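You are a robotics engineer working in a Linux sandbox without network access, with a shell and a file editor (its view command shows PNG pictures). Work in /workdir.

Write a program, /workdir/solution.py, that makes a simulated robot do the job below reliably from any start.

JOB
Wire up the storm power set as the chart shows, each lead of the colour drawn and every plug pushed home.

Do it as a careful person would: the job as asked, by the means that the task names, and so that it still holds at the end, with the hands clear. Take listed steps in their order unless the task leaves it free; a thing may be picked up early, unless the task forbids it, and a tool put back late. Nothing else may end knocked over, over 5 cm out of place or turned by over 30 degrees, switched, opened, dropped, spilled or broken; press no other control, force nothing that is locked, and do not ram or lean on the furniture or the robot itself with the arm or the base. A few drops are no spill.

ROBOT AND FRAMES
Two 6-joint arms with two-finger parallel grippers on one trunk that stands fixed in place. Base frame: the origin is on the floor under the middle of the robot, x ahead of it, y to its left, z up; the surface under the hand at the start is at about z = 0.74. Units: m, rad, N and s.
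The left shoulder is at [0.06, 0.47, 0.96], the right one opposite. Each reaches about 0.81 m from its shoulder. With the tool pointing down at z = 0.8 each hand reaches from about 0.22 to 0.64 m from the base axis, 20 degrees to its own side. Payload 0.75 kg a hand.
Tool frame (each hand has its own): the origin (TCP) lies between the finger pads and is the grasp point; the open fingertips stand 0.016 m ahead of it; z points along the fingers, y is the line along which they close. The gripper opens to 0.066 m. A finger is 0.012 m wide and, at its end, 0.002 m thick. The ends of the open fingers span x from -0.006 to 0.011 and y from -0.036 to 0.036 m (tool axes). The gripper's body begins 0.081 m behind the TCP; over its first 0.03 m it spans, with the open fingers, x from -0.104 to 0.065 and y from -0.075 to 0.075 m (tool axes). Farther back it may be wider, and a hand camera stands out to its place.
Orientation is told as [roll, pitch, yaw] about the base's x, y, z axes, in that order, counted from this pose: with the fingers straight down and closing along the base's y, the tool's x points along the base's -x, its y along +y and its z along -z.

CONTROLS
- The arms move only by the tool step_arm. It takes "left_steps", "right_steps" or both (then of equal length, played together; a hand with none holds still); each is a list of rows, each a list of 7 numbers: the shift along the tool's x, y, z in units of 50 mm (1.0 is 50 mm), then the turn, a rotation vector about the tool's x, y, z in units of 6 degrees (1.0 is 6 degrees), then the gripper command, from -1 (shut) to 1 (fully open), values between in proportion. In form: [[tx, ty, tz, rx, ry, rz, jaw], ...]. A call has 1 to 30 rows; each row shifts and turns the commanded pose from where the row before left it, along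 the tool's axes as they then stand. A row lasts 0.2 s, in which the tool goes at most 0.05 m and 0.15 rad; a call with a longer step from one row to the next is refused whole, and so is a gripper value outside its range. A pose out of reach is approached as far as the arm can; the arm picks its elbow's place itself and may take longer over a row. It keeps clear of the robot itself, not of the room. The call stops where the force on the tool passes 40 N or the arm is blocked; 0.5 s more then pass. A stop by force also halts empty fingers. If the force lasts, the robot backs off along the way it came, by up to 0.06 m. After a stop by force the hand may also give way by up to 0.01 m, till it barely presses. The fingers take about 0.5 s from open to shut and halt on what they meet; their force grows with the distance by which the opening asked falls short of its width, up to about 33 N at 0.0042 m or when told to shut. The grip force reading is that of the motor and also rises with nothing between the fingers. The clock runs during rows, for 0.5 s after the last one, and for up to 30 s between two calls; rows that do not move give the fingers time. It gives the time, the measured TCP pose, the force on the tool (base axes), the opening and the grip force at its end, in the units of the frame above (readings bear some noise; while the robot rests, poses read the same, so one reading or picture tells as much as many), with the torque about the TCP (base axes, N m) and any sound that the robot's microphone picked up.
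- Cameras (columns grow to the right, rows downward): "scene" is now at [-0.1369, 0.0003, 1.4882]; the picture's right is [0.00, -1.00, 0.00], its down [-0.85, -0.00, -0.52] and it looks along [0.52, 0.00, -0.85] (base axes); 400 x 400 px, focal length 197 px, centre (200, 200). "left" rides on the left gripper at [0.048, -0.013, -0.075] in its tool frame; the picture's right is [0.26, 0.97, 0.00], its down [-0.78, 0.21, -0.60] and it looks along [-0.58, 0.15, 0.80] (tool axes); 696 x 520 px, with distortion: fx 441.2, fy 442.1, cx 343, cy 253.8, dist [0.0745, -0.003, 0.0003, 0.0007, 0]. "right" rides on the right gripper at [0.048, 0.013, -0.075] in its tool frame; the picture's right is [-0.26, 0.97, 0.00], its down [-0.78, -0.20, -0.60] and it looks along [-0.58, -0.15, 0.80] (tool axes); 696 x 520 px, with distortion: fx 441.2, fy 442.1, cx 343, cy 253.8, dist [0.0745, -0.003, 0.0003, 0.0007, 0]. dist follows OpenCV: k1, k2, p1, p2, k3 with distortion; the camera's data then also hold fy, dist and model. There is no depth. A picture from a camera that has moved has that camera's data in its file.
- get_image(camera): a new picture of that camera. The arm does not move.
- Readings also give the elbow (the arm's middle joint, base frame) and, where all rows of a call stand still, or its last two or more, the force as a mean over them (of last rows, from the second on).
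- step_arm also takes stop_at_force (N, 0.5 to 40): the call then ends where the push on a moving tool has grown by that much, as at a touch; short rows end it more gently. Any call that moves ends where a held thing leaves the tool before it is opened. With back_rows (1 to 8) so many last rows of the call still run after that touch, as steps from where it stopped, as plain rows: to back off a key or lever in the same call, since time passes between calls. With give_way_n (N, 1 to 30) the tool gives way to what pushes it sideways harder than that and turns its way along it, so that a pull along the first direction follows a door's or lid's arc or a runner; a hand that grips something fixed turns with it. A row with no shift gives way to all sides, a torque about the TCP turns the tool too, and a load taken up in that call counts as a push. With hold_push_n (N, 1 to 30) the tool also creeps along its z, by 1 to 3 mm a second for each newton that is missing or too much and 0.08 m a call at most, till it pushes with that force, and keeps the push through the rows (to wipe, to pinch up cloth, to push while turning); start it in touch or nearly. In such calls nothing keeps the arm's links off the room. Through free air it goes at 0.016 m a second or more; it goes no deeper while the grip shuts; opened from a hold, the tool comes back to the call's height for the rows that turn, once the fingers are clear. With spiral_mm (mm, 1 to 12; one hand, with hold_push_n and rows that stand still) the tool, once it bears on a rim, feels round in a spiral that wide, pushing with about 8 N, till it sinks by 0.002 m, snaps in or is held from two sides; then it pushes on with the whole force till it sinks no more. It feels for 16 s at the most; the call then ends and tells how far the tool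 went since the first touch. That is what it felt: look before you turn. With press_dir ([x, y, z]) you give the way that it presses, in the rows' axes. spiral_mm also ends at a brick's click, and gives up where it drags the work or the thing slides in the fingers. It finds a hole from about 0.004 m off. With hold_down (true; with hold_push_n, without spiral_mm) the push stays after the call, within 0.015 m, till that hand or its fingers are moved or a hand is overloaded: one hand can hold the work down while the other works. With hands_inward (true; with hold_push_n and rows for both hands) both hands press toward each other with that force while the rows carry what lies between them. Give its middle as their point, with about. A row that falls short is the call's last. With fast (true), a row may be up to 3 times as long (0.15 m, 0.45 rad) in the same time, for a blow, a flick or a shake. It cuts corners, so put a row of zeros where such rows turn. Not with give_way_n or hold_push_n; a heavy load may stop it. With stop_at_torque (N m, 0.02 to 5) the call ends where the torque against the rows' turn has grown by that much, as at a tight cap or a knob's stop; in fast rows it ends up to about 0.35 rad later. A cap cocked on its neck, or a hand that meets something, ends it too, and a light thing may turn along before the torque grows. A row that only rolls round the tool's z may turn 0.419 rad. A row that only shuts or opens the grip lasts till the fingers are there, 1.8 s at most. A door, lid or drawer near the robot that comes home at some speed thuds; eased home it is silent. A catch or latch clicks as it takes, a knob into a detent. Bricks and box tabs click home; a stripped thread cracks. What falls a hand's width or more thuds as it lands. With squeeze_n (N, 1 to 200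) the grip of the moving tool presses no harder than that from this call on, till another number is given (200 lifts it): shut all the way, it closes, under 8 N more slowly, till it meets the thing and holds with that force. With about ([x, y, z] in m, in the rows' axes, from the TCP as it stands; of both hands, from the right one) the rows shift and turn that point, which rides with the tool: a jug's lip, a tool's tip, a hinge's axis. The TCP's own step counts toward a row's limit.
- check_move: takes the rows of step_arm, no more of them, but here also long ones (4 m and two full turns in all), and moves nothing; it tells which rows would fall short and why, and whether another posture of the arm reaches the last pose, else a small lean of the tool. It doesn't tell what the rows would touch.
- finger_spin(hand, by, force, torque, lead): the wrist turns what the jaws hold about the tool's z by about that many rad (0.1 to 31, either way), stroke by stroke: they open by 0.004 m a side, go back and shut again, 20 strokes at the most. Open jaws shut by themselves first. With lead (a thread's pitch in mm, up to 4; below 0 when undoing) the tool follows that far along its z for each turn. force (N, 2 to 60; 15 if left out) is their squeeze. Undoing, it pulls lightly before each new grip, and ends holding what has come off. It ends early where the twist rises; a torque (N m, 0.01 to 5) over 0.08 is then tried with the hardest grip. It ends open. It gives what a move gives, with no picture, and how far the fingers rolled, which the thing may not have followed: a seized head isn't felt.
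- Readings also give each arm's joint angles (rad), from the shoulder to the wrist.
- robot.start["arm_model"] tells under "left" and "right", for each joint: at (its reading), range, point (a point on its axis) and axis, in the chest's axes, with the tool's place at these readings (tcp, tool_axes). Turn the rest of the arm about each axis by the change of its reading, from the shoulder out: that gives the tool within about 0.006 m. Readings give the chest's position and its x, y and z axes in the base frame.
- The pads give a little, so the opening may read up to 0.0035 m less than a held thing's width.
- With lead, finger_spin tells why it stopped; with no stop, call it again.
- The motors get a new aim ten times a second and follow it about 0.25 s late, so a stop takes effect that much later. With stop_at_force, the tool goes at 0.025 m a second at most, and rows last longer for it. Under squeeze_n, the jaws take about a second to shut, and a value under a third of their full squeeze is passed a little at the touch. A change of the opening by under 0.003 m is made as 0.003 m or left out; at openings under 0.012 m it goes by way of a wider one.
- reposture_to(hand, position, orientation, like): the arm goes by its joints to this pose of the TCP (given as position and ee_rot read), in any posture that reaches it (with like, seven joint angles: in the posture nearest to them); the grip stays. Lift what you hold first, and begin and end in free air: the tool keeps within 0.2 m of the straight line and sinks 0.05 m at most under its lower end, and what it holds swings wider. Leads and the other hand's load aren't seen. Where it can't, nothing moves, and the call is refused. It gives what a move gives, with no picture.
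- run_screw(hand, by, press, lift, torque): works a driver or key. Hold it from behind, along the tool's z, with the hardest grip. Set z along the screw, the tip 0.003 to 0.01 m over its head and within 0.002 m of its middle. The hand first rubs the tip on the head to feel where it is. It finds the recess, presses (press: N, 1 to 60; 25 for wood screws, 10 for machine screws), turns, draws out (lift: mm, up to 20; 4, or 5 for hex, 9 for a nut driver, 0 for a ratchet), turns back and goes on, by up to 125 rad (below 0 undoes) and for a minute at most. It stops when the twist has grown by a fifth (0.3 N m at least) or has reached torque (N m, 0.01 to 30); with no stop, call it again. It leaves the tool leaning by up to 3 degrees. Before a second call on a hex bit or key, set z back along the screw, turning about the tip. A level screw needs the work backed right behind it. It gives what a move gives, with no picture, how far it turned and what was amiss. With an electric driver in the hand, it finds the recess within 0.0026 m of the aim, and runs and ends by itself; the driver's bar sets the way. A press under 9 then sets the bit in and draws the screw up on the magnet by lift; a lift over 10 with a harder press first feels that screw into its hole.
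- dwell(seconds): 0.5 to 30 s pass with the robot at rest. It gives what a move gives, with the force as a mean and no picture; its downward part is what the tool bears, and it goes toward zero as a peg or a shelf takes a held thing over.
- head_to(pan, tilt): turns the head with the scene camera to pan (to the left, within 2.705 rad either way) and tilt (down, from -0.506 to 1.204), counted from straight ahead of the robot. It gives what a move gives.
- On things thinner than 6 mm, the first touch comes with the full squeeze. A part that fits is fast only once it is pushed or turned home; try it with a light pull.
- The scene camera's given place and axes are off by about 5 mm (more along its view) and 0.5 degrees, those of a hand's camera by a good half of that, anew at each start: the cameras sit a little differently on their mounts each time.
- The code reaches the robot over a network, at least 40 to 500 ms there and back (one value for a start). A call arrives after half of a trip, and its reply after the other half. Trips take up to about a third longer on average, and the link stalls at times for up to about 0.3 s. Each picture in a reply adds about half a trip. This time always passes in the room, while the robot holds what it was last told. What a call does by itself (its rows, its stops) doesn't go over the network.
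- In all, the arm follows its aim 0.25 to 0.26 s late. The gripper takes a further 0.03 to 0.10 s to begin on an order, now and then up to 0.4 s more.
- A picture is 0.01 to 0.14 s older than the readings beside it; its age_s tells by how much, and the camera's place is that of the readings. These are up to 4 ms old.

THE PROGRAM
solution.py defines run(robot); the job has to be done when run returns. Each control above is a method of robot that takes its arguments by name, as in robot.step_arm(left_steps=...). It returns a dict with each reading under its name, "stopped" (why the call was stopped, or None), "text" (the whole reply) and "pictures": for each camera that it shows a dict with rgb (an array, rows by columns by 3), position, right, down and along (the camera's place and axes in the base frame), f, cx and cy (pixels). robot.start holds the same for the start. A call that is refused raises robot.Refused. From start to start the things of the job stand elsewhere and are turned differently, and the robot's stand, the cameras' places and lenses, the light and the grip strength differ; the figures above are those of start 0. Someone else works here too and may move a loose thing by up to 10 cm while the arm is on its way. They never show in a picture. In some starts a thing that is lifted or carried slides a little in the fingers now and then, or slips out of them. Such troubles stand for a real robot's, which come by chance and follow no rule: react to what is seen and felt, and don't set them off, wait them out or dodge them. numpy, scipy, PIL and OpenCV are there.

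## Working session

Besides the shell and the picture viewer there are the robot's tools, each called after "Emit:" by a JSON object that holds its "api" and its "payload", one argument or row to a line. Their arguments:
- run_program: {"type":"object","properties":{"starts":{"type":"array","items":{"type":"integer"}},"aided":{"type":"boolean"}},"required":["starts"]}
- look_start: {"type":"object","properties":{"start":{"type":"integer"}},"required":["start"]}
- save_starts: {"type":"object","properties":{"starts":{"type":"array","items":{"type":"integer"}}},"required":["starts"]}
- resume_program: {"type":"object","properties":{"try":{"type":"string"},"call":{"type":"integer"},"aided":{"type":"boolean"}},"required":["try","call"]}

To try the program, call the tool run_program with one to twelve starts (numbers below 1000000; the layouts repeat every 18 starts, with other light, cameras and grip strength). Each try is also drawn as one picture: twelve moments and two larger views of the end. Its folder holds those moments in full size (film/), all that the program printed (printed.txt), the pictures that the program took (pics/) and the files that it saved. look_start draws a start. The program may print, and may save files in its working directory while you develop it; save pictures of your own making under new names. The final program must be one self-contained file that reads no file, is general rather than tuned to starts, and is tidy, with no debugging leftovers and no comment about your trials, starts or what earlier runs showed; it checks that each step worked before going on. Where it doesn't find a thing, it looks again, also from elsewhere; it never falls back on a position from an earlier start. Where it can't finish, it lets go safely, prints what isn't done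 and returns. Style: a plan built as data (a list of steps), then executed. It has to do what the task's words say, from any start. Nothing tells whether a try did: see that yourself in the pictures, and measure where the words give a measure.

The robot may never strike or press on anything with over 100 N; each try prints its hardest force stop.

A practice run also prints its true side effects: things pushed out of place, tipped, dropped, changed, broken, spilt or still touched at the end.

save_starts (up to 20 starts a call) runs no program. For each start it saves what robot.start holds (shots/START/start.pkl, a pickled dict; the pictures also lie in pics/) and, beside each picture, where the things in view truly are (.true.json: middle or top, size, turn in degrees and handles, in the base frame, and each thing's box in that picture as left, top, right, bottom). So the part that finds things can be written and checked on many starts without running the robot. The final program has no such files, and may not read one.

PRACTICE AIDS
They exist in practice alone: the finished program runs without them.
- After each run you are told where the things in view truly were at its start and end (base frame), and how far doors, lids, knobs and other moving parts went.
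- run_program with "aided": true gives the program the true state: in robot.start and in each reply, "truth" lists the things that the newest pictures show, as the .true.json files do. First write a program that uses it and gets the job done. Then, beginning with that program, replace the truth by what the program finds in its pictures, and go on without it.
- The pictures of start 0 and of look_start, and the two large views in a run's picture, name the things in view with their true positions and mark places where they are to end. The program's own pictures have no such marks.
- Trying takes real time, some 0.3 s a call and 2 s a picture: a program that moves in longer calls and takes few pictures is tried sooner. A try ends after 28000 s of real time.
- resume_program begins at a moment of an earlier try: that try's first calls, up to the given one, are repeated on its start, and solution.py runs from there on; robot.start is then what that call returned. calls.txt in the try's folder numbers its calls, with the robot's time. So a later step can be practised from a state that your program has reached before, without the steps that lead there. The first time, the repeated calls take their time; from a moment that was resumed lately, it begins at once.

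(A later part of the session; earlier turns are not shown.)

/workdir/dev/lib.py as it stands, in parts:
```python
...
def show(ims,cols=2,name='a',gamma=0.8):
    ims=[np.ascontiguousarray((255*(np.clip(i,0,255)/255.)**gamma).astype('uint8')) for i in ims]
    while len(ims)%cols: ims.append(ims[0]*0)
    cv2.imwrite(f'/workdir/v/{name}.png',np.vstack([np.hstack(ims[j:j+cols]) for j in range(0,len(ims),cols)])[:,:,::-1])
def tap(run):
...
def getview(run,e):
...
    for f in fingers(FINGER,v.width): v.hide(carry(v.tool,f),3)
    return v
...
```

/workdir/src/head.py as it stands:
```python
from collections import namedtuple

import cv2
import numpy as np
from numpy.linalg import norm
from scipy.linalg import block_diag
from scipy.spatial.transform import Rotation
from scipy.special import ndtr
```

```bash
cd /workdir && cat src/c_view.py
```

```text
# ---------------------------------------------------------------- pictures

class View:
    """One picture with its lens; T is the camera's pose in the base frame."""

    def __init__(self, picture):
        self.rgb = np.asarray(picture["rgb"], np.float32)
        self.size = np.array(self.rgb.shape[1::-1])
        self.f = np.array([picture["f"], picture.get("fy", picture["f"])])
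        self.centre = np.array([picture["cx"], picture["cy"]])
        self.dist = np.array(picture.get("dist", np.zeros(5)), float)
        axes = np.array([picture["right"], picture["down"], picture["along"]], float).T
        self.T = self.read = pose(picture["position"], squared_up(axes))
        self.free, self.likeness = np.ones(self.rgb.shape[:2], np.float32), {}

    def project(self, points):
        c = (np.asarray(points, float) - self.T[:3, 3]) @ self.T[:3, :3]
        xy = c[..., :2] / np.maximum(c[..., 2:], 1e-3)
        x, y = xy[..., 0], xy[..., 1]
        r = np.minimum(x * x + y * y, 4)
        k1, k2, p1, p2, _ = self.dist
        skew = np.stack([2 * p1 * x * y + p2 * (r + 2 * x * x), p1 * (r + 2 * y * y) + 2 * p2 * x * y], -1)
        return (xy * (1 + k1 * r + k2 * r * r)[..., None] + skew) * self.f + self.centre

    def rays(self, pixels):
        """Directions through the pixels, in base axes."""
        goal = (np.asarray(pixels, float) - self.centre) / self.f
        flat = cv2.undistortPoints(goal.reshape(-1, 1, 2), np.eye(3), self.dist).reshape(goal.shape)
        return np.concatenate([flat, np.ones_like(flat[..., :1])], -1) @ self.T[:3, :3].T

    def hull(self, points):
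        """Mask of the convex body with these corners; what lies behind the lens is cut off."""
        depth = (points - self.T[:3, 3]) @ self.T[:3, 2] - 0.012
        i, j = np.nonzero(np.outer(depth > 0, depth <= 0))
        cuts = points[i] + (points[j] - points[i]) * (depth[i] / (depth[i] - depth[j]))[:, None]
        points = np.vstack([points[depth > 0], cuts])
        mask = np.zeros(self.rgb.shape[:2], np.uint8)
        if len(points) > 2:
            local = carry(inverse(self.T), points)
            ring = cv2.convexHull((local[:, :2] / local[:, 2:]).astype(np.float32))[:, 0]
            ring = np.linspace(ring, np.roll(ring, -1, 0), 16, axis=1).reshape(-1, 2)
            outline = self.project(carry(self.T, np.c_[ring, np.ones(len(ring))]))
            cv2.fillPoly(mask, [outline.round().astype(np.int32)], 1)
        return mask

    def hide(self, points, margin):
        self.free = self.free * (1 - cv2.dilate(self.hull(points), disc(margin)))

    def sees(self, points):
        return sample(self.free, self.project(points)) > 0.9


def disc(radius):
    return cv2.getStructuringElement(cv2.MORPH_ELLIPSE, (2 * radius + 1, 2 * radius + 1))


def sample(image, pixels):
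    """The image's values at any array of pixels; zero outside it."""
    flat = pixels.reshape(-1, 2).clip(-9, 9999).astype(np.float32)
    padded = np.vstack([flat, np.zeros((-len(flat) % 256, 2), np.float32)]).reshape(-1, 256, 2)
    values = cv2.remap(image, padded, None, cv2.INTER_LINEAR).reshape((-1,) + image.shape[2:])
    return values[:len(flat)].reshape(pixels.shape[:-1] + image.shape[2:])


def grid(*spans):
    return np.stack(np.meshgrid(*spans, indexing="ij"), -1)


# ---------------------------------------------------------------- sockets

def socket_zones(yz, kind, blur):
    """Shares of hole, coloured disc, white rims and device face at points of a socket's face."""
    r = norm(yz, axis=-1)
    if kind == "usb":
        hole = np.maximum(abs(yz[..., 0]) - 0.0068, abs(yz[..., 1]) - 0.003)
    else:
        hole = r - (0.0025 if kind == "banana" else 0.00325)
    a, b, c, d = (ndtr(edge / blur) for edge in (hole, hole - 0.0005, r - 0.01056, r - 0.01157))
    return np.stack([1 - a, b - c, a - b + c - d, d], -1)


def spot_socket(view, socket, guess, reach):
    """Best match of the socket's look on the face within reach of the guess, with its score."""
    step, half = 0.0007, 19
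    span = np.arange(-int(reach / step) - half, int(reach / step) + half + 1) * step
    yz = grid(span, span)
    pixels = view.project(carry(guess, np.concatenate([0 * yz[..., :1], yz], -1)))
    face = np.sqrt(cv2.GaussianBlur(sample(view.rgb, pixels), (0, 0), 0.7))
    inner = np.arange(-half, half + 1) * step
    paints = np.array([PAINT[name] for name in ("hole", socket.colour, "white", socket.device)])
    look = np.sqrt(socket_zones(grid(inner, inner), socket.kind, 0.0006) @ paints).astype(np.float32)
    score = cv2.matchTemplate(face, look, cv2.TM_CCOEFF_NORMED)
    i, j = np.unravel_index(score.argmax(), score.shape)
    return guess @ pose([0, span[i + half], span[j + half]]), score[i, j]


def fit_socket(view, socket, guess, spread):
    """Fit the socket's rings to the pixels. Gives its pose, that pose's covariance (shift, pitch
    and yaw in its own axes) and the share of the picture's variance explained; None if unseen."""
    rim = view.project(carry(guess, grid([0], [-0.018, 0.018], [-0.018, 0.018]).reshape(-1, 3)))
    low, high = rim.min(0).astype(int).clip(0), np.minimum(rim.max(0).astype(int), view.size)
    if min(high - low) < 10:
        return None
    window = np.s_[low[1]:high[1], low[0]:high[0]]
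    rays = view.rays(grid(np.arange(low[1], high[1]), np.arange(low[0], high[0]))[..., ::-1])

    def placed(x):
        return guess @ pose(x[:3], rot([0, x[3], x[4]]))

    def on_face(x, rays):
        T = placed(x)
        eye, along = carry(inverse(T), view.T[:3, 3]), rays @ T[:3, :3]
        return eye[1:] - along[..., 1:] * (eye[0] / along[..., :1])

    x, steps, spread = np.zeros(6), np.array([2e-5] * 3 + [1e-3] * 2 + [0.02]), np.r_[spread, 0.3]
    for smooth in (2.5, 1.2, 0, 0):
        r = norm(on_face(x, rays), axis=-1)
        used = (r < (0.015 if smooth > 2 else 0.013)) & (view.free[window] > 0.5)
        if used.sum() < 150:
            return None
        pixel = np.maximum(np.hypot(*np.gradient(r))[used], 1e-5)
        seen = (cv2.GaussianBlur(view.rgb[window], (0, 0), smooth) if smooth else view.rgb[window])[used]
        weight, used_rays = np.ones(len(seen)), rays[used]

        def zones(x):
            return socket_zones(on_face(x, used_rays), socket.kind, pixel * np.hypot(smooth, 0.7 * np.exp(x[5])))

        for _ in range(3):
            B = zones(x)
            to_paints = np.linalg.solve((B.T * weight) @ B + 1e-3 * np.eye(4), B.T * weight)
            paints = to_paints @ seen
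            error = seen - B @ paints
            J = np.stack([(zones(x + s) - B) @ paints / s.sum() for s in np.diag(steps)], -1).reshape(len(B), -1)
            J = (J - B @ (to_paints @ J)).reshape(-1, 3, 6)
            weight = 1 / (1 + (norm(error, axis=1) / 25) ** 2)
            Jw = (J * weight[:, None, None]).reshape(-1, 6) / 20 ** 2
            H = Jw.T @ J.reshape(-1, 6) + np.diag(spread ** -2)
            x = x + np.linalg.solve(H, Jw.T @ error.ravel() - x / spread ** 2)
    return placed(x), np.linalg.inv(H)[:5, :5], 1 - np.sum(error ** 2) / np.sum((seen - seen.mean(0)) ** 2)


def find_row(view):
    """Rough pose of the row of devices in the scene picture: the blue controller, with the yellow
    lamp to its left. None if they don't show."""
    tint = view.rgb / (view.rgb.sum(-1, keepdims=True) + 30)
    tint = tint - np.median(tint, (0, 1))
    blue = ((tint[..., 2] - tint[..., 0]) / 0.2).clip(0, 1)
    yellow = ((tint[..., 1] - tint[..., 2]) / 0.2).clip(0, 1)
    across = np.linspace(-0.115, 0.115, 12)
    parts = [(blue, 1, grid([0.01, 0.03, 0.05], across, [0.035])),
             (blue, 1, grid([0], across, [-0.025, 0.025])),
             (blue, -1, grid([-0.02], across, [-SOCKET_HEIGHT])),
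             (blue, -1, grid([0.02], [-0.155, 0.155], [-0.02, 0.02])),
             (yellow, 1, grid([0], SOCKETS["lamp"].y + np.array([-0.025, 0, 0.025]), [-0.02, 0.02]))]
    places = grid(np.arange(0.3, 0.75, 0.005), np.arange(-0.35, 0.35, 0.005), [TABLE_Z + SOCKET_HEIGHT]).reshape(-1, 3)
    score = sum(sign * np.mean([sample(image, view.project(places + p)) for p in points.reshape(-1, 3)], 0)
                for image, sign, points in parts)
    return pose(places[score.argmax()]) if score.max() > 1.2 else None


# ---------------------------------------------------------------- calibration

class Calibration:
    """Where the row stands, and how far each arm's joints and camera are from their readings,
    fitted to all the sockets seen so far."""

    ROW = [0.03, 0.03, 0.003, 0.06]
    ARM = [0.015] * 3 + [0.05] * 3 + [0.003] * 3 + [0.006] * 3 + [0.004] + [0.002] * 3

    def __init__(self, chains, row):
        self.chains, self.first_row, self.sightings = chains, row, []
        self.spread = np.r_[self.ROW, self.ARM, self.ARM]
        self.x = np.zeros(len(self.spread))
        self.parts = {"left": np.s_[4:20], "right": np.s_[20:36]}

    def row(self, x=None):
        x = self.x if x is None else x
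        return self.first_row @ pose(x[:3], turned(yaw=x[3]))

    def socket(self, name, x=None):
        return self.row(x) @ pose([0, SOCKETS[name].y, 0])

    def table(self):
        return self.row()[2, 3] - SOCKET_HEIGHT

    def tool(self, hand, q, x=None):
        """True pose of the tool at the joint readings q."""
        own = (self.x if x is None else x)[self.parts[hand]]
        return shifted(self.chains[hand].forward(q + own[:6]), own[13:16])

    def joints(self, hand, T):
        """Joint readings at which the tool truly has the pose T; None out of reach."""
        own = self.x[self.parts[hand]]
        q = self.chains[hand].solve(shifted(T, -own[13:16]))
        return None if q is None else q - own[:6]

    def camera(self, hand, q, mount, x=None):
        return self.tool(hand, q, x) @ mount @ nudge((self.x if x is None else x)[self.parts[hand]][6:12])

    def add(self, view, found):
        """Take in the sockets found in a view: name -> (pose, covariance)."""
        seen = [(name, inverse(view.T) @ T, C + np.diag([3e-4, 2e-4, 2e-4, 0.005, 0.005]) ** 2)
                for name, (T, C) in found.items()]
        shared = np.vstack([self.sway(T, view) for T, _ in found.values()])
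        noise = block_diag(*[C for _, _, C in seen]) + shared @ shared.T
        self.sightings.append((view.hand, view.q, view.mount, seen, np.linalg.inv(np.linalg.cholesky(noise))))
        for _ in range(3 if len(self.sightings) < 8 else 1):
            self.improve()

    @staticmethod
    def sway(T, view):
        """How the unmodelled play of the arm in one view shows in a socket's measured pose."""
        lever = (T[:3, 3] - view.tool[:3, 3]) @ T[:3, :3]
        J = np.eye(6)
        J[:3, 3:] = np.cross(np.eye(3), lever).T
        return J[[0, 1, 2, 4, 5]] * ([0.0007] * 3 + [0.005] * 3)

    def misfit(self, sighting, x):
        hand, q, mount, seen, whiten = sighting
        camera, errors = self.camera(hand, q, mount, x), []
        for name, T, _ in seen:
            T = inverse(self.socket(name, x)) @ camera @ shifted(T, T[:3, 3] * x[self.parts[hand]][12])
            errors += [*T[:3, 3], -T[2, 0], T[1, 0]]
        return whiten @ errors

    def improve(self):
        H, g = np.diag(self.spread ** -2), self.x / self.spread ** 2
        for sighting in self.sightings:
            error = self.misfit(sighting, self.x)
            J = np.zeros((len(error), len(self.x)))
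            for i in np.r_[0:4, self.parts[sighting[0]]]:
                J[:, i] = (self.misfit(sighting, self.x + 1e-5 * np.eye(len(self.x))[i]) - error) / 1e-5
            weight = 1 / (1 + np.mean(error ** 2) / 9) if len(self.sightings) > 4 else 1
            H, g = H + weight * J.T @ J, g + weight * J.T @ error
        self.x = self.x - np.linalg.solve(H, g)
```

```bash
cd /workdir && cat src/d_plug.py src/e_hand.py
```

```text
# ---------------------------------------------------------------- plugs

Plug = namedtuple("Plug", "colour kind T score")


def middle(plug):
    return carry(plug.T, BODY_MIDDLE)


def ring(x, radius):
    a = np.linspace(0, 2 * np.pi, 20, endpoint=False)
    return np.c_[np.full(20, x), radius * np.cos(a), radius * np.sin(a)]


def plug_parts(kind):
    """Corner points of four convex parts: body, strain relief, pin and the start of the lead."""
    size, bevel = KINDS[kind], 0.0018
    ball = np.vstack([ring(bevel * np.sin(a), bevel * np.cos(a)) for a in np.linspace(0, np.pi / 2, 4)])
    inner = np.sign(ball + 1e-9) * ([BODY_LENGTH / 2, size.half_width, HALF_HEIGHT] - np.array(bevel))
    body = np.vstack([(ball + inner) * [end, 1, 1] for end in (-1, 1)]) + BODY_MIDDLE
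    r, tip = size.pin_half_width, size.pin_length
    if kind == "usb":
        pin = grid([0, tip], [-r, r], [-size.pin_half_height, size.pin_half_height]).reshape(-1, 3)
    else:
        pin = np.vstack([ring(0, r), ring(tip - 0.002, r), ring(tip, r - 0.001)])
    return [body, np.vstack([ring(-BODY_LENGTH, 0.0043), ring(-BODY_LENGTH - 0.01, 0.0029)]), pin,
            np.vstack([ring(-BODY_LENGTH - 0.009, 0.0022), ring(-BODY_LENGTH - 0.022, 0.003)])]


PARTS = {kind: plug_parts(kind) for kind in KINDS}


def likeness(view, colour):
    """Picture of how much each pixel is of this colour: about 0 on the table and 1 on a plug."""
    if colour not in view.likeness:
        r, g, b = cv2.split(view.rgb / view.grey)
        measure = {"red": lambda: (r - g) / 0.7, "green": lambda: (g - np.maximum(r, b)) / 0.35, "gold": lambda: (g - b) / 0.45,
                   "black": lambda: (1 - np.maximum(r, g)) / 0.55, "white": lambda: (np.minimum(r, g) - 1) / 0.3}
        view.likeness[colour] = measure[colour]()
    return view.likeness[colour]


def outline(view, T, kind):
    """Points on the plug's outline (plug axes), their outward normals in the picture and their parts."""
    spacing = max(1.5, 0.0008 * view.f[0] / norm(T[:3, 3] - view.T[:3, 3]))
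    rims = []
    for points in PARTS[kind]:
        pixels = view.project(carry(T, points))
        order = cv2.convexHull(pixels.astype(np.float32), returnPoints=False)[:, 0]
        along = np.roll(pixels[order], -1, 0) - pixels[order]
        length = np.maximum(norm(along, axis=1), 1e-9)
        rims.append((points[order], pixels[order], along[:, ::-1] * [1, -1] / length[:, None], length))
    found = []
    for part, (points, _, normals, length) in enumerate(rims[:3]):
        ends = np.cumsum(length)
        at = np.arange(spacing / 2, ends[-1], spacing)[:300]
        i = np.searchsorted(ends, at)
        points = points[i] + (np.roll(points, -1, 0) - points)[i] * (1 - (ends[i] - at) / length[i])[:, None]
        pixels, keep = view.project(carry(T, points)), np.ones(len(at), bool)
        for _, corners, outward, _ in rims[:part] + rims[part + 1:]:
            keep &= (pixels @ outward.T - np.sum(corners * outward, 1)).max(1) > 1
        found.append((points[keep], normals[i][keep], np.full(keep.sum(), part)))
    return [np.concatenate(column) for column in zip(*found)]


def fit_plug(view, plug, spread, windows=(4, 3, 2, 1.2, 0.7, 0.4)):
    """Draw the plug's outline onto the edges in the picture. The spread says how far it may shift
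    and turn, in its own axes; the score of the result is the share of outline that shows."""
    paint = likeness(view, plug.colour)
    metal = likeness(view, "gold" if plug.kind == "banana" else "black")
    to_middle, spread = pose(BODY_MIDDLE), np.asarray(spread, float)

    def placed(x):
        return plug.T @ to_middle @ nudge(x) @ inverse(to_middle)

    x = np.zeros(6)
    scale = view.f[0] / norm(middle(plug) - view.T[:3, 3])
    for window in np.maximum(np.array(windows) * 0.001 * scale, 2.0):
        points, normals, part = outline(view, placed(x), plug.kind)
        pixels = view.project(carry(placed(x), points))
        shown = np.minimum(sample(view.free, pixels + 2 * normals), sample(view.free, pixels - 2 * normals)) > 0.9
        if shown.sum() < 0.2 * len(shown) + 10:
            return plug._replace(score=0.0)
        hidden = np.bincount(part[~shown], minlength=3)
        points, normals, part, pixels = points[shown], normals[shown], part[shown], pixels[shown]
        offsets = np.arange(-2 * int(window) - 4, 2 * int(window) + 5) / 2
        probes = pixels[:, None] + normals[:, None] * offsets[:, None]
        across = np.where(part[:, None] == 2, sample(metal, probes), sample(paint, probes))
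        drop, offsets = across[:, :-6] - across[:, 6:], offsets[3:-3]
        if plug.kind != "banana":
            drop[part == 2] = abs(drop[part == 2])
        rows = np.arange(len(drop))
        best = (drop * np.exp(-0.5 * (offsets / window) ** 2))[:, 1:-1].argmax(1) + 1
        low, top, high = drop[rows, best - 1], drop[rows, best], drop[rows, best + 1]
        error = offsets[best] + (0.25 * (high - low) / np.maximum(2 * top - low - high, 1e-3)).clip(-0.5, 0.5)
        strength = ((top - 0.05) / 0.25).clip(0, 1)
        trust = strength * np.where((part == 2) & (plug.kind != "banana"), 0.3, 1)
        moved = view.project([carry(placed(x + step), points) for step in 1e-5 * np.eye(6)])
        J = np.sum((moved - pixels) * normals, -1).T / 1e-5
        step = np.zeros(6)
        for _ in range(3):
            weight = trust / (1 + ((error - J @ step) / (0.5 * window)) ** 2) / max(1.0, 0.3 * window) ** 2
            step = np.linalg.solve((J.T * weight) @ J + np.diag(spread ** -2), (J.T * weight) @ error - x / spread ** 2)
        x = x + step
    agree = strength * np.exp(-0.5 * ((error - J @ step) / max(0.9, 0.0003 * scale)) ** 2)
    shares = (np.bincount(part, agree, 3) + 0.5 * hidden + 0.5) / (np.bincount(part, minlength=3) + hidden + 1)
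    filled = sample(paint, view.project(carry(placed(x), grid(np.linspace(-0.034, -0.003, 12), [-0.002, 0.002], [0]))))
    fill = np.clip(np.percentile(filled, 70) / (0.25 if plug.colour == "white" else 0.6), 0, 1)
    return plug._replace(T=placed(x), score=fill * shares @ ([0.5, 0.25, 0.25] if plug.kind == "banana" else [0.6, 0.3, 0.1]))


def right_way_round(view, plug):
    """Above zero where the lead's colour goes on behind the body rather than before it."""
    ahead = np.arange(0.003, 0.017, 0.002)
    paint, ends = likeness(view, plug.colour).clip(0, 1), []
    for places in (-BODY_LENGTH - ahead, ahead):
        points = carry(plug.T, grid(places, [-0.0012, 0.0012], [0]))
        shown = view.sees(points)
        ends.append(np.mean(np.where(shown, sample(paint, view.project(points)), 0.5)))
    return ends[0] - ends[1]


def blobs(image):
    """How much each place of a millimetre map stands out from all sides as a plug's body does,
    and the heading, within half a turn, at which it does so most."""
    def moved(layer, by):
        return cv2.warpAffine(layer, np.array([[1, 0, -by[1]], [0, 1, -by[0]]]), layer.shape[::-1])

    soft, scores = cv2.GaussianBlur(cv2.resize(image, None, fx=0.5, fy=0.5, interpolation=cv2.INTER_AREA), (0, 0), 1.3), []
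    for yaw in np.arange(12) * np.pi / 12:
        along, across = turned(yaw=yaw)[:2, :2].T / 2
        inside = (soft + moved(soft, 8 * along) + moved(soft, -8 * along)) / 3
        around = [(moved(soft, a * along + b * across) + moved(soft, c * along + d * across)) / 2
                  for a, b, c, d in ((7, 15, -7, 15), (7, -15, -7, -15), (24, 6, 24, -6), (-24, 6, -24, -6))]
        scores.append(inside - 0.5 * np.max(around, 0) - 0.5 * np.mean(around, 0))
    return np.max(scores, 0), np.argmax(scores, 0) * np.pi / 12


LYING = [0.006, 0.006, 0.002, 0.12, 0.08, 0.3]
KINDS_OF = {colour: sorted({s.kind for s in SOCKETS.values() if s.colour == colour})
            for colour in ("red", "black", "green", "white")}


def top_view(view, colour, places):
    """Likeness to the colour at places on the table, less its slow changes."""
    pixels = view.project(places)
    shown = sample(view.free * view.table, pixels) > 0.9
    image = np.where(shown, sample(likeness(view, colour), pixels), 0).astype(np.float32)
    coarse = cv2.medianBlur((image[::4, ::4] * 50 + 128).clip(0, 255).astype(np.uint8), 13)
    ground = cv2.resize((coarse.astype(np.float32) - 128) / 50, image.shape[::-1])
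    return np.where(shown, image - ground, 0).clip(0, 1).astype(np.float32)


def find_plugs(view, colour, places):
    """The plugs of a colour that lie within a millimetre grid of places at the height of their axes."""
    (best, yaws), places, plugs = blobs(top_view(view, colour, places)), places[::2, ::2], []
    ahead = places[1, 0] - places[0, 0]
    for _ in range(6):
        i, j = np.unravel_index(best.argmax(), best.shape)
        if best[i, j] < 0.45:
            break
        best[max(i - 7, 0):i + 8, max(j - 7, 0):j + 8] = 0
        yaw = yaws[i, j] + np.arctan2(ahead[1], ahead[0])
        guesses = [Plug(colour, KINDS_OF[colour][0], pose(places[i, j], turned(yaw=yaw + flip)) @ pose(-BODY_MIDDLE), 0)
                   for flip in (0, np.pi)]
        plug = max((fit_plug(view, guess, LYING, (4, 3, 1.5)) for guess in guesses),
                   key=lambda fit: fit.score + 0.2 * right_way_round(view, fit))
        if plug.score > 0.3:
            plugs.append(settle(view, plug, places[i, j, 2]))
    plugs = sorted((plug for plug in plugs if plug.score > 0.55), key=lambda plug: -plug.score)
    return [plug for k, plug in enumerate(plugs) if all(norm(middle(plug) - middle(p)) > 0.012 for p in plugs[:k])]


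def settle(view, plug, height):
    """The best fit of any kind of this colour, starting from lying flat near the plug's pose."""
    eye = view.T[:3, 3]
    flat = pose(eye + (middle(plug) - eye) * (height - eye[2]) / (middle(plug) - eye)[2], turned(yaw=heading(plug.T)))
    best = plug._replace(score=0.0)
    for slide in (0, 0.005, -0.005):
        for kind in KINDS_OF[plug.colour]:
            guess = Plug(plug.colour, kind, flat @ pose([slide, 0, 0] - BODY_MIDDLE), 0)
            best = max(best, fit_plug(view, guess, LYING), key=lambda fit: fit.score)
        if best.score > 0.8:
            break
    return best


# ---------------------------------------------------------------- moving an arm

class Trouble(Exception):
    """A step didn't work as meant."""


class Hand:
    """One arm, moved along paths of joint angles. Friction and sag leave each joint short of its
    aim by an amount that depends on the way it last went; that is learnt and added in advance."""

    FULL = 0.066

    def __init__(self, robot, name):
        self.robot, self.name, self.side = robot, name, 1 if name == "left" else -1
        self.chain = Chain(robot.start, name)
        self.lag = 1e-3 * np.array([[-3.5, -38, -14, -5.5, -4, -6], [3.7, -2, 3, 5, 6, 6]])
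        self.rising = np.ones(6, int)
        self.opening, self.adrift = self.FULL, True
        self.take(robot.start)
        self.aim = self.q.copy()

    def take(self, reply):
        self.reply = reply
        read = pose(reply[self.name + "_position"], turned(*reply[self.name + "_ee_rot"]) @ DOWN)
        self.q = self.chain.refine(read, np.array(reply[self.name + "_joint angles"])[JOINTS], 1, 1e-3)
        self.width = reply[self.name + "_grip_width"]
        self.force = np.array(reply.get(self.name + "_mean force", reply[self.name + "_contact_force"]))

    def anchor(self, q):
        """Go to q by an absolute command, so that the aim is known exactly again."""
        T = self.chain.forward(q)
        angles = Rotation.from_matrix(T[:3, :3] @ DOWN).as_euler("xyz")
        try:
            self.take(self.robot.reposture_to(hand=self.name, position=T[:3, 3].tolist(),
                                              orientation=angles.tolist(), like=np.insert(q, 2, 0).tolist()))
        except self.robot.Refused:
            return
        self.adrift = bool(self.reply["stopped"]) or np.abs(self.q - q).max() > 0.1
        self.aim = self.q.copy() if self.adrift else q.copy()

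    def play(self, aims, pace=1.0, rest=1, **options):
        """Send the aims as rows, then rest for some rows. Raises Trouble where the arm is stopped."""
        rows, now, jaw = [], self.chain.forward(self.aim), 2 * self.opening / self.FULL - 1
        for aim in aims:
            arc = [self.chain.forward(q) for q in np.linspace(self.aim, aim, 5)]
            span = 4 * np.max([[norm(d[:3]) / 0.044, norm(d[3:]) / 0.13] for d in map(gap, arc[1:], arc)])
            count = int(max(span, np.abs(aim - self.aim).max() / 0.14) / pace) + 1
            for q in np.linspace(self.aim, aim, count + 1)[1:]:
                then = self.chain.forward(q)
                step, now = inverse(now) @ then, then
                rows.append([*(step[:3, 3] / 0.05).tolist(), *np.degrees(rotvec(step[:3, :3]) / 6).tolist(), jaw])
            self.aim = np.array(aim)
        rows += [[0, 0, 0, 0, 0, 0, jaw]] * rest
        for first in range(0, len(rows), 30):
            self.take(self.robot.step_arm(**{self.name + "_steps": rows[first:first + 30]}, **options))
            short = any("out of reach" in key for key in self.reply)
            if self.reply["stopped"] or short:
                self.aim, self.adrift = self.q.copy(), True
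                raise Trouble(f"the {self.name} arm stopped: {self.reply['stopped'] or 'out of reach'}")

    def aims(self, path):
        """The aims that make the joints follow the path."""
        aims, last = [], self.q
        for q in path:
            rising = np.where(abs(q - last) > 0.0008, q > last, self.rising).astype(int)
            if np.any(rising != self.rising):
                aims.append(last + self.lag[rising, range(6)])
            self.rising, last = rising, q
            aims.append(q + self.lag[rising, range(6)])
        return aims

    def follow(self, path, pace=1.0, rest=1, free=True):
        """Move through the joint angles of the path; in free air, learn from where the arm rests."""
        before = path[-2] if len(path) > 1 else self.q
        self.play(self.aims(path), pace, rest)
        note("follow", hand=self.name, path=path, q=self.q, aim=self.aim, before=before, lag=self.lag.copy())  #D
        if free:
            went = (self.q - before) * (2 * self.rising - 1) > 0.002
            news = np.where(went, path[-1] - self.q, 0).clip(-0.02, 0.02)
            self.lag += 0.4 * news
            self.lag[self.rising, range(6)] += 0.6 * news

    def grip(self, opening):
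        self.opening = opening
        self.play([], rest=2)
```

```bash
cd /workdir && cat src/f_cell.py dev/tap.py dev/lib.py dev/e1.py
```

```text
# ---------------------------------------------------------------- the work place

def skin(box):
    """Points over the surface of a box."""
    spans = [np.linspace(a, b, int((b - a) / 0.014) + 2) for a, b in np.reshape(box, (3, 2))]
    points = grid(*spans).reshape(-1, 3)
    return points[np.any((points == box[0::2]) | (points == box[1::2]), axis=1)]


HAND_SKIN = np.vstack([skin(np.array(box)) for box in HAND_BOXES])
FINGER_SKIN = np.linspace(FINGER[:4], FINGER[4:], 7).reshape(-1, 3)


def fingers(points, width):
    return [(points + [0, width / 2, 0]) * [1, side, 1] for side in (-1, 1)]


class Cell:
    """The two arms before the row of devices: looking, keeping clear and getting about."""

    def __init__(self, robot):
        self.robot = robot
        self.hands = {name: Hand(robot, name) for name in ("left", "right")}
        self.cal, self.greys = None, {}

    def tool(self, hand):
        return self.cal.tool(hand.name, hand.q)

    def joints(self, hand, T):
        """Joint readings for the tool pose T, if it lies well within the arm's range."""
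        q = self.cal.joints(hand.name, T)
        return q if q is not None and hand.chain.margin(q) > 0.08 and q[4] > 0.12 and q[2] > 0.3 else None

    def clearance(self, T, width):
        """Least distance of the gripper from the devices, and of its body from the table."""
        points = carry(inverse(self.cal.row()) @ T, np.vstack([HAND_SKIN] + fingers(FINGER_SKIN, width)))
        x, y, z = points.T[:, :, None]
        out = [np.maximum(DEVICES[:, 0] - x, x - DEVICES[:, 1]), np.maximum(DEVICES[:, 2] - y, y - DEVICES[:, 3]),
               z - DEVICES[:, 4]]
        apart = norm(np.maximum(out, 0), axis=0) + np.minimum(np.max(out, 0), 0)
        return min(apart.min(), z[:len(HAND_SKIN)].min() + SOCKET_HEIGHT)

    def line(self, hand, goal, q=None):
        """Joint path along which the tool goes straight to the goal."""
        q = hand.q if q is None else q
        start, path = self.cal.tool(hand.name, q), []
        way = gap(goal, start)
        for part in np.linspace(0, 1, int(max(norm(way[:3]) / 0.025, norm(way[3:]) / 0.1)) + 2)[1:]:
            q = self.joints(hand, blend(start, goal, part))
            path += [] if q is None else [q]
        if q is None:
            raise Trouble(f"out of the {hand.name} arm's reach")
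        return path

    def travel(self, hand, goal):
        """Take the tool to a pose in free air, by a way that keeps clear of devices and table."""
        end = self.joints(hand, goal)
        if end is None:
            raise Trouble(f"out of the {hand.name} arm's reach")
        start, width = self.tool(hand), max(hand.width, hand.opening)
        room = min(0.03, self.clearance(start, width) - 0.002, self.clearance(goal, width) - 0.002)
        floor = min(start[2, 3], goal[2, 3], self.cal.table() + 0.06) - 0.004
        back, best = -self.cal.row()[:3, 0], None
        for away, up in ((0, 0), (0.03, 0.02), (0.06, 0.03), (0, 0.07), (0.1, 0.05), (0.06, 0.12), (0.14, 0.12)):
            for ends in ([start], [goal], [start, goal]) if up else ([],):
                stops = [self.joints(hand, shifted(T, away * back + [0, 0, up])) for T in ends]
                path = [q for q in stops if q is not None] + [end]
                poses = [self.cal.tool(hand.name, q) for a, b in zip([hand.q] + path, path)
                         for q in np.linspace(a, b, int(np.abs(b - a).max() / 0.12) + 4)]
                spare = min(min(self.clearance(T, width) - room, T[2, 3] - floor) for T in poses)
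                if spare >= 0:
                    return hand.follow(path)
                if best is None or spare > best[0]:
                    best = spare, path
        if best[0] + max(room, 0.004) < 0:
            raise Trouble(f"no clear way for the {hand.name} arm")
        hand.follow(best[1])

    @staticmethod
    def rest_pose(hand):
        return tool_pose([0.27, 0.53 * hand.side, 0.99], yaw=0.2 * hand.side)

    def park(self, hand):
        if norm(self.tool(hand)[:3, 3] - self.rest_pose(hand)[:3, 3]) > 0.04:
            self.travel(hand, self.rest_pose(hand))
        if hand.adrift:
            hand.anchor(hand.chain.solve(self.rest_pose(hand)))

    def use(self, name):
        """The named hand, with the other one out of its way."""
        self.park(self.hands["right" if name == "left" else "left"])
        return self.hands[name]

    def look(self, hand):
        """A picture from the hand's camera, placed by the calibration, with the fingers masked."""
        view = View(self.robot.get_image(camera=hand.name)["pictures"][hand.name])
        view.hand, view.q, view.width = hand.name, hand.q, hand.width
        view.mount = inverse(hand.chain.forward(hand.q)) @ view.read
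        self.place(view)
        for finger in fingers(FINGER, hand.width):
            view.hide(carry(view.tool, finger), 3)
        self.mark_table(view)
        note("look", view=view, x=self.cal.x.copy(), row=self.cal.first_row)  #D
        return view

    def place(self, view):
        view.tool = self.cal.tool(view.hand, view.q)
        view.T = self.cal.camera(view.hand, view.q, view.mount)

    def table_grid(self, centre=None, reach=0.0, step=0.001):
        """Places before the devices at a lying plug's height: all of them, or those round a centre."""
        (x0, x1), (y0, y1) = TABLE_SPAN
        if centre is not None:
            x, y, _ = carry(inverse(self.cal.row()), centre)
            x0, x1, y0, y1 = x - reach, x + reach, y - reach, y + reach
        places = grid(np.arange(x0, x1, step), np.arange(y0, y1, step), [HALF_HEIGHT - SOCKET_HEIGHT])
        return carry(self.cal.row(), places[:, :, 0])

    def mark_table(self, view):
        """Note which pixels the devices leave free, and the table's colour among them."""
        view.table = np.ones_like(view.free)
        for x0, x1, y0, y1, top in DEVICES:
            corners = grid([x0, x1], [y0, y1], [-SOCKET_HEIGHT, top]).reshape(-1, 3)
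            view.table *= 1 - view.hull(carry(self.cal.row(), corners))
        pixels = view.project(self.table_grid(step=0.004)[25:-15])
        values = sample(view.rgb, pixels)[sample(view.free * view.table, pixels) > 0.99]
        if len(values) > 200:
            self.greys[view.hand] = np.percentile(values, 55, axis=0).clip(20).astype(np.float32)
        view.grey = self.greys.get(view.hand, np.full(3, 140, np.float32))

    def sight_sockets(self, view, names, reach):
        """Measure those of the named sockets that the view shows, and calibrate on them."""
        found = {}
        for name in names:
            guess = self.cal.socket(name)
            if norm(guess[:3, 3] - view.T[:3, 3]) > 0.36 or not view.sees(guess[:3, 3]):
                continue
            guess, score = spot_socket(view, SOCKETS[name], guess, reach)
            if score > 0.7 and view.sees(carry(guess, grid([0], [-0.01, 0.01], [-0.01, 0.01]))).all():
                fit = fit_socket(view, SOCKETS[name], guess, [0.02] * 3 + [0.1] * 2)
                if fit and fit[2] > 0.9:
                    found[name] = fit[:2]
        if found:
            self.cal.add(view, found)
            self.place(view)
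        note("sockets", found=found, x=self.cal.x.copy())  #D
        return found

    def facing(self, hand, point, distance, dip, yaw=0.0, roll=0.0):
        """Tool pose from which the camera sees the point between the fingers, looking down by dip."""
        ray = np.array([-0.64, 0, 0.77])
        R = tool_pose([0, 0, 0], np.pi / 2 - dip - np.arcsin(0.64), yaw + heading(self.cal.row()), roll)[:3, :3]
        return pose(point - R @ (distance * ray + [0.048, 0, -0.075]), R)

    def find_devices(self):
        """Park both arms and find the row in the scene picture."""
        for hand in self.hands.values():
            rest = hand.chain.solve(self.rest_pose(hand))
            hand.anchor(rest)
            if hand.adrift:
                hand.follow([rest])
        for pan, tilt in ((0, 0.95), (0, 0.75), (0.3, 0.9), (-0.3, 0.9)):
            self.robot.head_to(pan=pan, tilt=tilt)
            row = find_row(View(self.robot.get_image(camera="scene")["pictures"]["scene"]))
            if row is not None:
                self.cal = Calibration({name: hand.chain for name, hand in self.hands.items()}, row)
                return
        raise Trouble("the charge controller is not in sight")

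    def viewpoint(self, hand, y, distance, dip, yaw=0.0, roll=0.0, room=0.025):
        """A reachable pose like the one wished for, to look at the place y on the socket line."""
        point = carry(self.cal.row(), [0, y, 0])
        ahead = point - hand.chain.points[1]
        wish, easy = np.array([distance, dip, yaw, roll]), [distance + 0.04, 0.5, np.arctan2(ahead[1], ahead[0]), 0]
        for part in (0, 0.35, 0.7, 1):
            goal = self.facing(hand, point, *(wish + part * (easy - wish)))
            if self.joints(hand, goal) is not None and self.clearance(goal, hand.FULL) > room:
                return goal
        return None

    def calibrate(self, name):
        """Look at the sockets from several sides, beginning with those that have no twin."""
        hand, known = self.use(name), False
        for y, distance, dip, yaw, roll in ((0.02, 0.26, 0.6, -0.3, 0), (0.215, 0.22, 0.55, 0.3, 0),
                                            (0.385, 0.19, 0.7, 0, 0.25), (0.06, 0.2, 0.65, -0.8, 0),
                                            (0.02, 0.19, 0.5, -0.1, -0.3)):
            side = hand.side
            goal = self.viewpoint(hand, y * side, distance, dip, yaw * side, roll * side, 0.025 if known else 0.06)
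            if goal is not None:
                self.travel(hand, goal)
                view = self.look(hand)
                known = known or bool(self.sight_sockets(view, ["lamp", "LAMP", "FAN", "fan"], 0.06))
                if known:
                    self.sight_sockets(view, SOCKETS, 0.025)
        if not known:
            raise Trouble(f"the {name} camera doesn't find the sockets")


import pickle as _pk, time as _tm
_N=[0]
def _put(o):
    with open('tap.pkl','ab') as f: _pk.dump(o,f)
def note(tag,**k):
    if 'view' in k: k['view']={a:b for a,b in vars(k['view']).items() if a not in('rgb','free','table','likeness')}
    _put(dict(tag=tag,n=_N[0],**k))
def say(*a):
    with open('log.txt','a') as f: print('[%d]'%_N[0],*a,file=f)
np.set_printoptions(precision=2,suppress=True,linewidth=200)
class Tap:
    def __init__(s,r):
        s.r=r; s.start=r.start; s.Refused=r.Refused; s.truth=r.start.get('truth'); note('start',reply={k:v for k,v in r.start.items() if k!='pictures'})
    def __getattr__(s,m):
        def f(**k):
            try: r=getattr(s.r,m)(**k)
            except s.Refused as e: say('REFUSED',m,e); raise
            _N[0]+=1; s.truth=r.get('truth',s.truth)
            note('call',m=m,k=k,reply={a:b for a,b in r.items() if a!='pictures'},cpu=_tm.process_time()); return r
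        return f
import pickle,time,glob,json,sys,os
os.environ['OPENBLAS_NUM_THREADS']='1'
for _f in ['/workdir/src/head.py']+sorted(glob.glob('/workdir/src/[a-y]_*.py')): exec(compile(open(_f).read(),_f,'exec'))
np.set_printoptions(precision=2,suppress=True,linewidth=170)
def start_of(n): return pickle.load(open(f'/workdir/shots/{n}/start.pkl','rb'))
def show(ims,cols=2,name='a',gamma=0.8):
    ims=[np.ascontiguousarray((255*(np.clip(i,0,255)/255.)**gamma).astype('uint8')) for i in ims]
    while len(ims)%cols: ims.append(ims[0]*0)
    cv2.imwrite(f'/workdir/v/{name}.png',np.vstack([np.hstack(ims[j:j+cols]) for j in range(0,len(ims),cols)])[:,:,::-1])
def tap(run):
    out=[]
    with open(f'/workdir/runs/{run}/tap.pkl','rb') as f:
        while True:
            try: out.append(pickle.load(f))
            except Exception: break
    files=sorted([f for f in glob.glob(f'/workdir/runs/{run}/pics/*.png') if not os.path.basename(f).startswith('000')],key=lambda f:int(os.path.basename(f).split('_')[0]))
    F=dict(zip([e['n'] for e in out if e['tag']=='call' and e['m']=='get_image'],files))
    for e in out: e['file']=F.get(e['n'])
    return out
def getview(run,e):
    v=View.__new__(View); v.__dict__.update(e['view']); v.n=e['n']; v.likeness={}
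    v.rgb=cv2.imread(e['file'])[:,:,::-1].astype('float32'); v.free=np.ones(v.rgb.shape[:2],'float32')
    for f in fingers(FINGER,v.width): v.hide(carry(v.tool,f),3)
    return v
def cell(cal):
    c=Cell.__new__(Cell); c.cal=cal; c.greys={}; return c
def getcal(T,upto=None):
    e=[e for e in T if e['tag']=='look']; cal=Calibration({h:Chain(T[0]['reply'],h) for h in('left','right')},e[0]['row'])
    cal.x=[e for e in T if e['tag'] in('look','sockets') and (upto is None or e['n']<=upto)][-1]['x']; return cal
def replace(v,cal): v.tool=cal.tool(v.hand,v.q); v.T=cal.camera(v.hand,v.q,v.mount); return v
def draw(im,v,p,col=(0,255,255),k=1,o=(0,0)):
    P,n,_=outline(v,p.T,p.kind)
    for u in ((v.project(carry(p.T,P))-o+.5)*k-.5).round().astype(int):
        if 0<=u[0]<im.shape[1] and 0<=u[1]<im.shape[0]: im[u[1],u[0]]=col
def crop(v,p,size=160,span=0.035,text=''):
    u=v.project(middle(p)); r=span*441/norm(middle(p)-v.T[:3,3]); k=size/(2*r); o=u-r
    im=cv2.warpAffine(v.rgb,np.array([[k,0,(.5-o[0])*k-.5],[0,k,(.5-o[1])*k-.5]]),(size,size),flags=cv2.INTER_CUBIC); draw(im,v,p,k=k,o=o)
    im=im[::-1,::-1].copy(); cv2.putText(im,text,(1,11),0,.38,(255,255,0)); return im
def run(robot):
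    robot=Tap(robot); c=Cell(robot); c.find_devices()
    for name in c.hands:
        c.calibrate(name); hand=c.hands[name]
        for y in (-0.06,0.11,0.28,0.45):
            for dx,z in ((-0.27,0.19),(-0.22,0.19),(-0.17,0.17)):
                T=c.cal.row()@tool_pose([dx,y*hand.side,z-SOCKET_HEIGHT],-0.05)
                if c.joints(hand,T) is not None: break
            else: say('no survey pose',name,y); continue
            c.travel(hand,T); note('survey'); v=c.look(hand); c.sight_sockets(v,SOCKETS,0.015)
    c.park(hand); robot.get_image(camera='scene'); say(c.cal.row()[:3,3],heading(c.cal.row()),c.cal.x*1e3,len(c.cal.sightings))
```

```bash
cd /workdir; ls runs/010_start0 runs/010_start0/pics | head -50; ls shots
```

```text
runs/010_start0:
calls.txt
film
film.png
log.txt
pics
printed.txt
solution.py
tap.pkl

runs/010_start0/pics:
000_left.json
000_left.png
000_right.json
000_right.png
000_scene.json
000_scene.png
005_scene.json
005_scene.png
007_left.json
007_left.png
010_left.json
010_left.png
012_left.json
012_left.png
015_left.json
015_left.png
017_left.json
017_left.png
020_left.json
020_left.png
022_left.json
022_left.png
025_left.json
025_left.png
027_left.json
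027_left.png
031_right.json
031_right.png
033_right.json
033_right.png
036_right.json
036_right.png
038_right.json
038_right.png
041_right.json
041_right.png
043_right.json
043_right.png
046_right.json
0
1
10
11
12
13
14
15
16
17
2
3
4
5
6
7
8
9
```

View /workdir/start0/pics/000_scene.png

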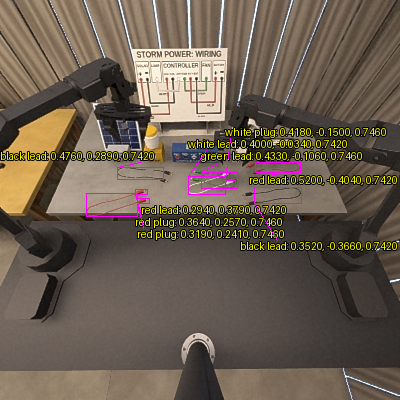

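```bash
cd /workdir && cat dev/t16.py; cat > dev/t17.py <<'E'
exec(open('/workdir/dev/lib.py').read())
run='010_start0'
T=tap(run)
looks=[e for e in T if e['tag']=='look']
print(len(looks),[e['n'] for e in looks])
ims=[cv2.resize(getview(run,e).rgb[::-1,::-1],None,fx=.6,fy=.6,interpolation=cv2.INTER_AREA) for e in looks[5:8]+looks[14:17]]
show(ims,3)
print(json.dumps(T[0]['reply'].get('truth'))[:1500])
E
rm -f v/a.png; python3 dev/t17.py
```

```text
from lib import *
ims=[];S=[];t0=time.time();nv=0;miss=[]
for st in map(int,sys.argv[1].split(',')):
    run=f'010_start{st}'; T=tap(run); cal=getcal(T); c=cell(cal); tr=[t for t in T[0]['reply']['truth'] if 'plug' in t['name']]; D=[]
    for a,b in zip(T,T[2:]):
        if a['tag']!='survey': continue
        v=replace(getview(run,b),cal); c.mark_table(v); nv+=1
        y=carry(inverse(cal.row()),v.T[:3,3])[1]; pl=c.table_grid(); j=int((y+0.62)*1000); pl=pl[:,max(j-250,0):j+250]; F=[]
        for col in KINDS_OF:
            for p in find_plugs(v,col,pl):
                m=carry(p.T,[(KINDS[p.kind].pin_length-0.038)/2,0,0]); t=min(tr,key=lambda t:norm(t['centre']-m)); d=m-t['centre']; F.append(p)
                ok=norm(d)<0.015 and t['name']==col+' plug'; dy=np.degrees(wrap(heading(p.T)-np.radians(t['yaw']+90)))
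                good=ok and abs(dy)<10 and (t['size'][0]>0.015)==(p.kind=='usb')
                if good: S.append(p.score); D.append(np.r_[d*1e3,dy])
                if (ok and not good) or p.score<0.72: ims.append(crop(v,p,text=f'{st}.{v.n} {col[0]}{p.kind[:3]} {p.score:.2f} {"ok" if good else "BAD" if ok else "?"}'))
        for t in tr:
            P=pose(np.array(t['centre'])+[0,0,0.002],turned(yaw=np.radians(t['yaw']+90)))@pose([0.012,0,0])
            if v.sees(carry(P,grid([-.04,.012],[-.01,.01],[0]))).all() and norm(P[:3,3]-v.T[:3,3])<0.38 and not any(norm(p.T[:3,3]-P[:3,3])<0.035 for p in F):
                ims.append(crop(v,Plug('red','barrel',P,0),text=f'{st}.{v.n} MISS'))
    print(st,len(D),np.mean(D,0),np.std(D,0))
print(np.percentile(S,[0,5,25,50,75]),(time.time()-t0)/nv,len(ims)); show(ims[:80],10)
17 [6, 8, 10, 12, 14, 16, 18, 20, 22, 25, 27, 29, 31, 33, 35, 37, 39]
[{"name": "red lead", "centre": [0.294, 0.379, 0.742], "corners": [[0.356, 0.281, 0.746], [0.277, 0.475, 0.742], [0.247, 0.461, 0.742], [0.311, 0.264, 0.746]], "top_z": 0.746}, {"name": "red plug", "centre": [0.364, 0.257, 0.746], "size": [0.013, 0.013, 0.054], "yaw": -160.0, "tilt": 90, "foot_top_z": [0.74, 0.753]}, {"name": "red plug", "centre": [0.319, 0.241, 0.746], "size": [0.013, 0.013, 0.054], "yaw": -160.0, "tilt": 90, "foot_top_z": [0.74, 0.753]}, {"name": "green lead", "centre": [0.433, -0.106, 0.746], "corners": [[0.476, -0.023, 0.746], [0.429, -0.012, 0.746], [0.395, -0.164, 0.742], [0.444, -0.176, 0.749]], "top_z": 0.755}, {"name": "green plug", "centre": [0.434, 0.009, 0.746], "size": [0.013, 0.013, 0.048], "yaw": -13.0, "tilt": 90, "foot_top_z": [0.74, 0.753]}, {"name": "green plug", "centre": [0.481, -0.002, 0.746], "size": [0.013, 0.013, 0.048], "yaw": -13.0, "tilt": 90, "foot_top_z":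 [0.74, 0.753]}, {"name": "black lead", "centre": [0.476, 0.289, 0.742], "corners": [[0.501, 0.384, 0.742], [0.47, 0.385, 0.742], [0.437, 0.186, 0.746], [0.482, 0.169, 0.746]], "top_z": 0.746}, {"name": "black plug", "centre": [0.473, 0.145, 0.746], "size": [0.013, 0.013, 0.054], "yaw": 159.0, "tilt": 90, "foot_top_z": [0.74, 0.753]}, {"name": "black plug", "centre": [0.428, 0.163, 0.746], "size": [0.013, 0.013, 0.054], "yaw": 159.0, "tilt": 90, "foot_top_z": [0.74, 0.753]}, {"name": "red lead", "centre": [0.52, -0.404, 0.742], "corners": [[0.535, -0.498, 0.742], [0.533, -0.282, 
```

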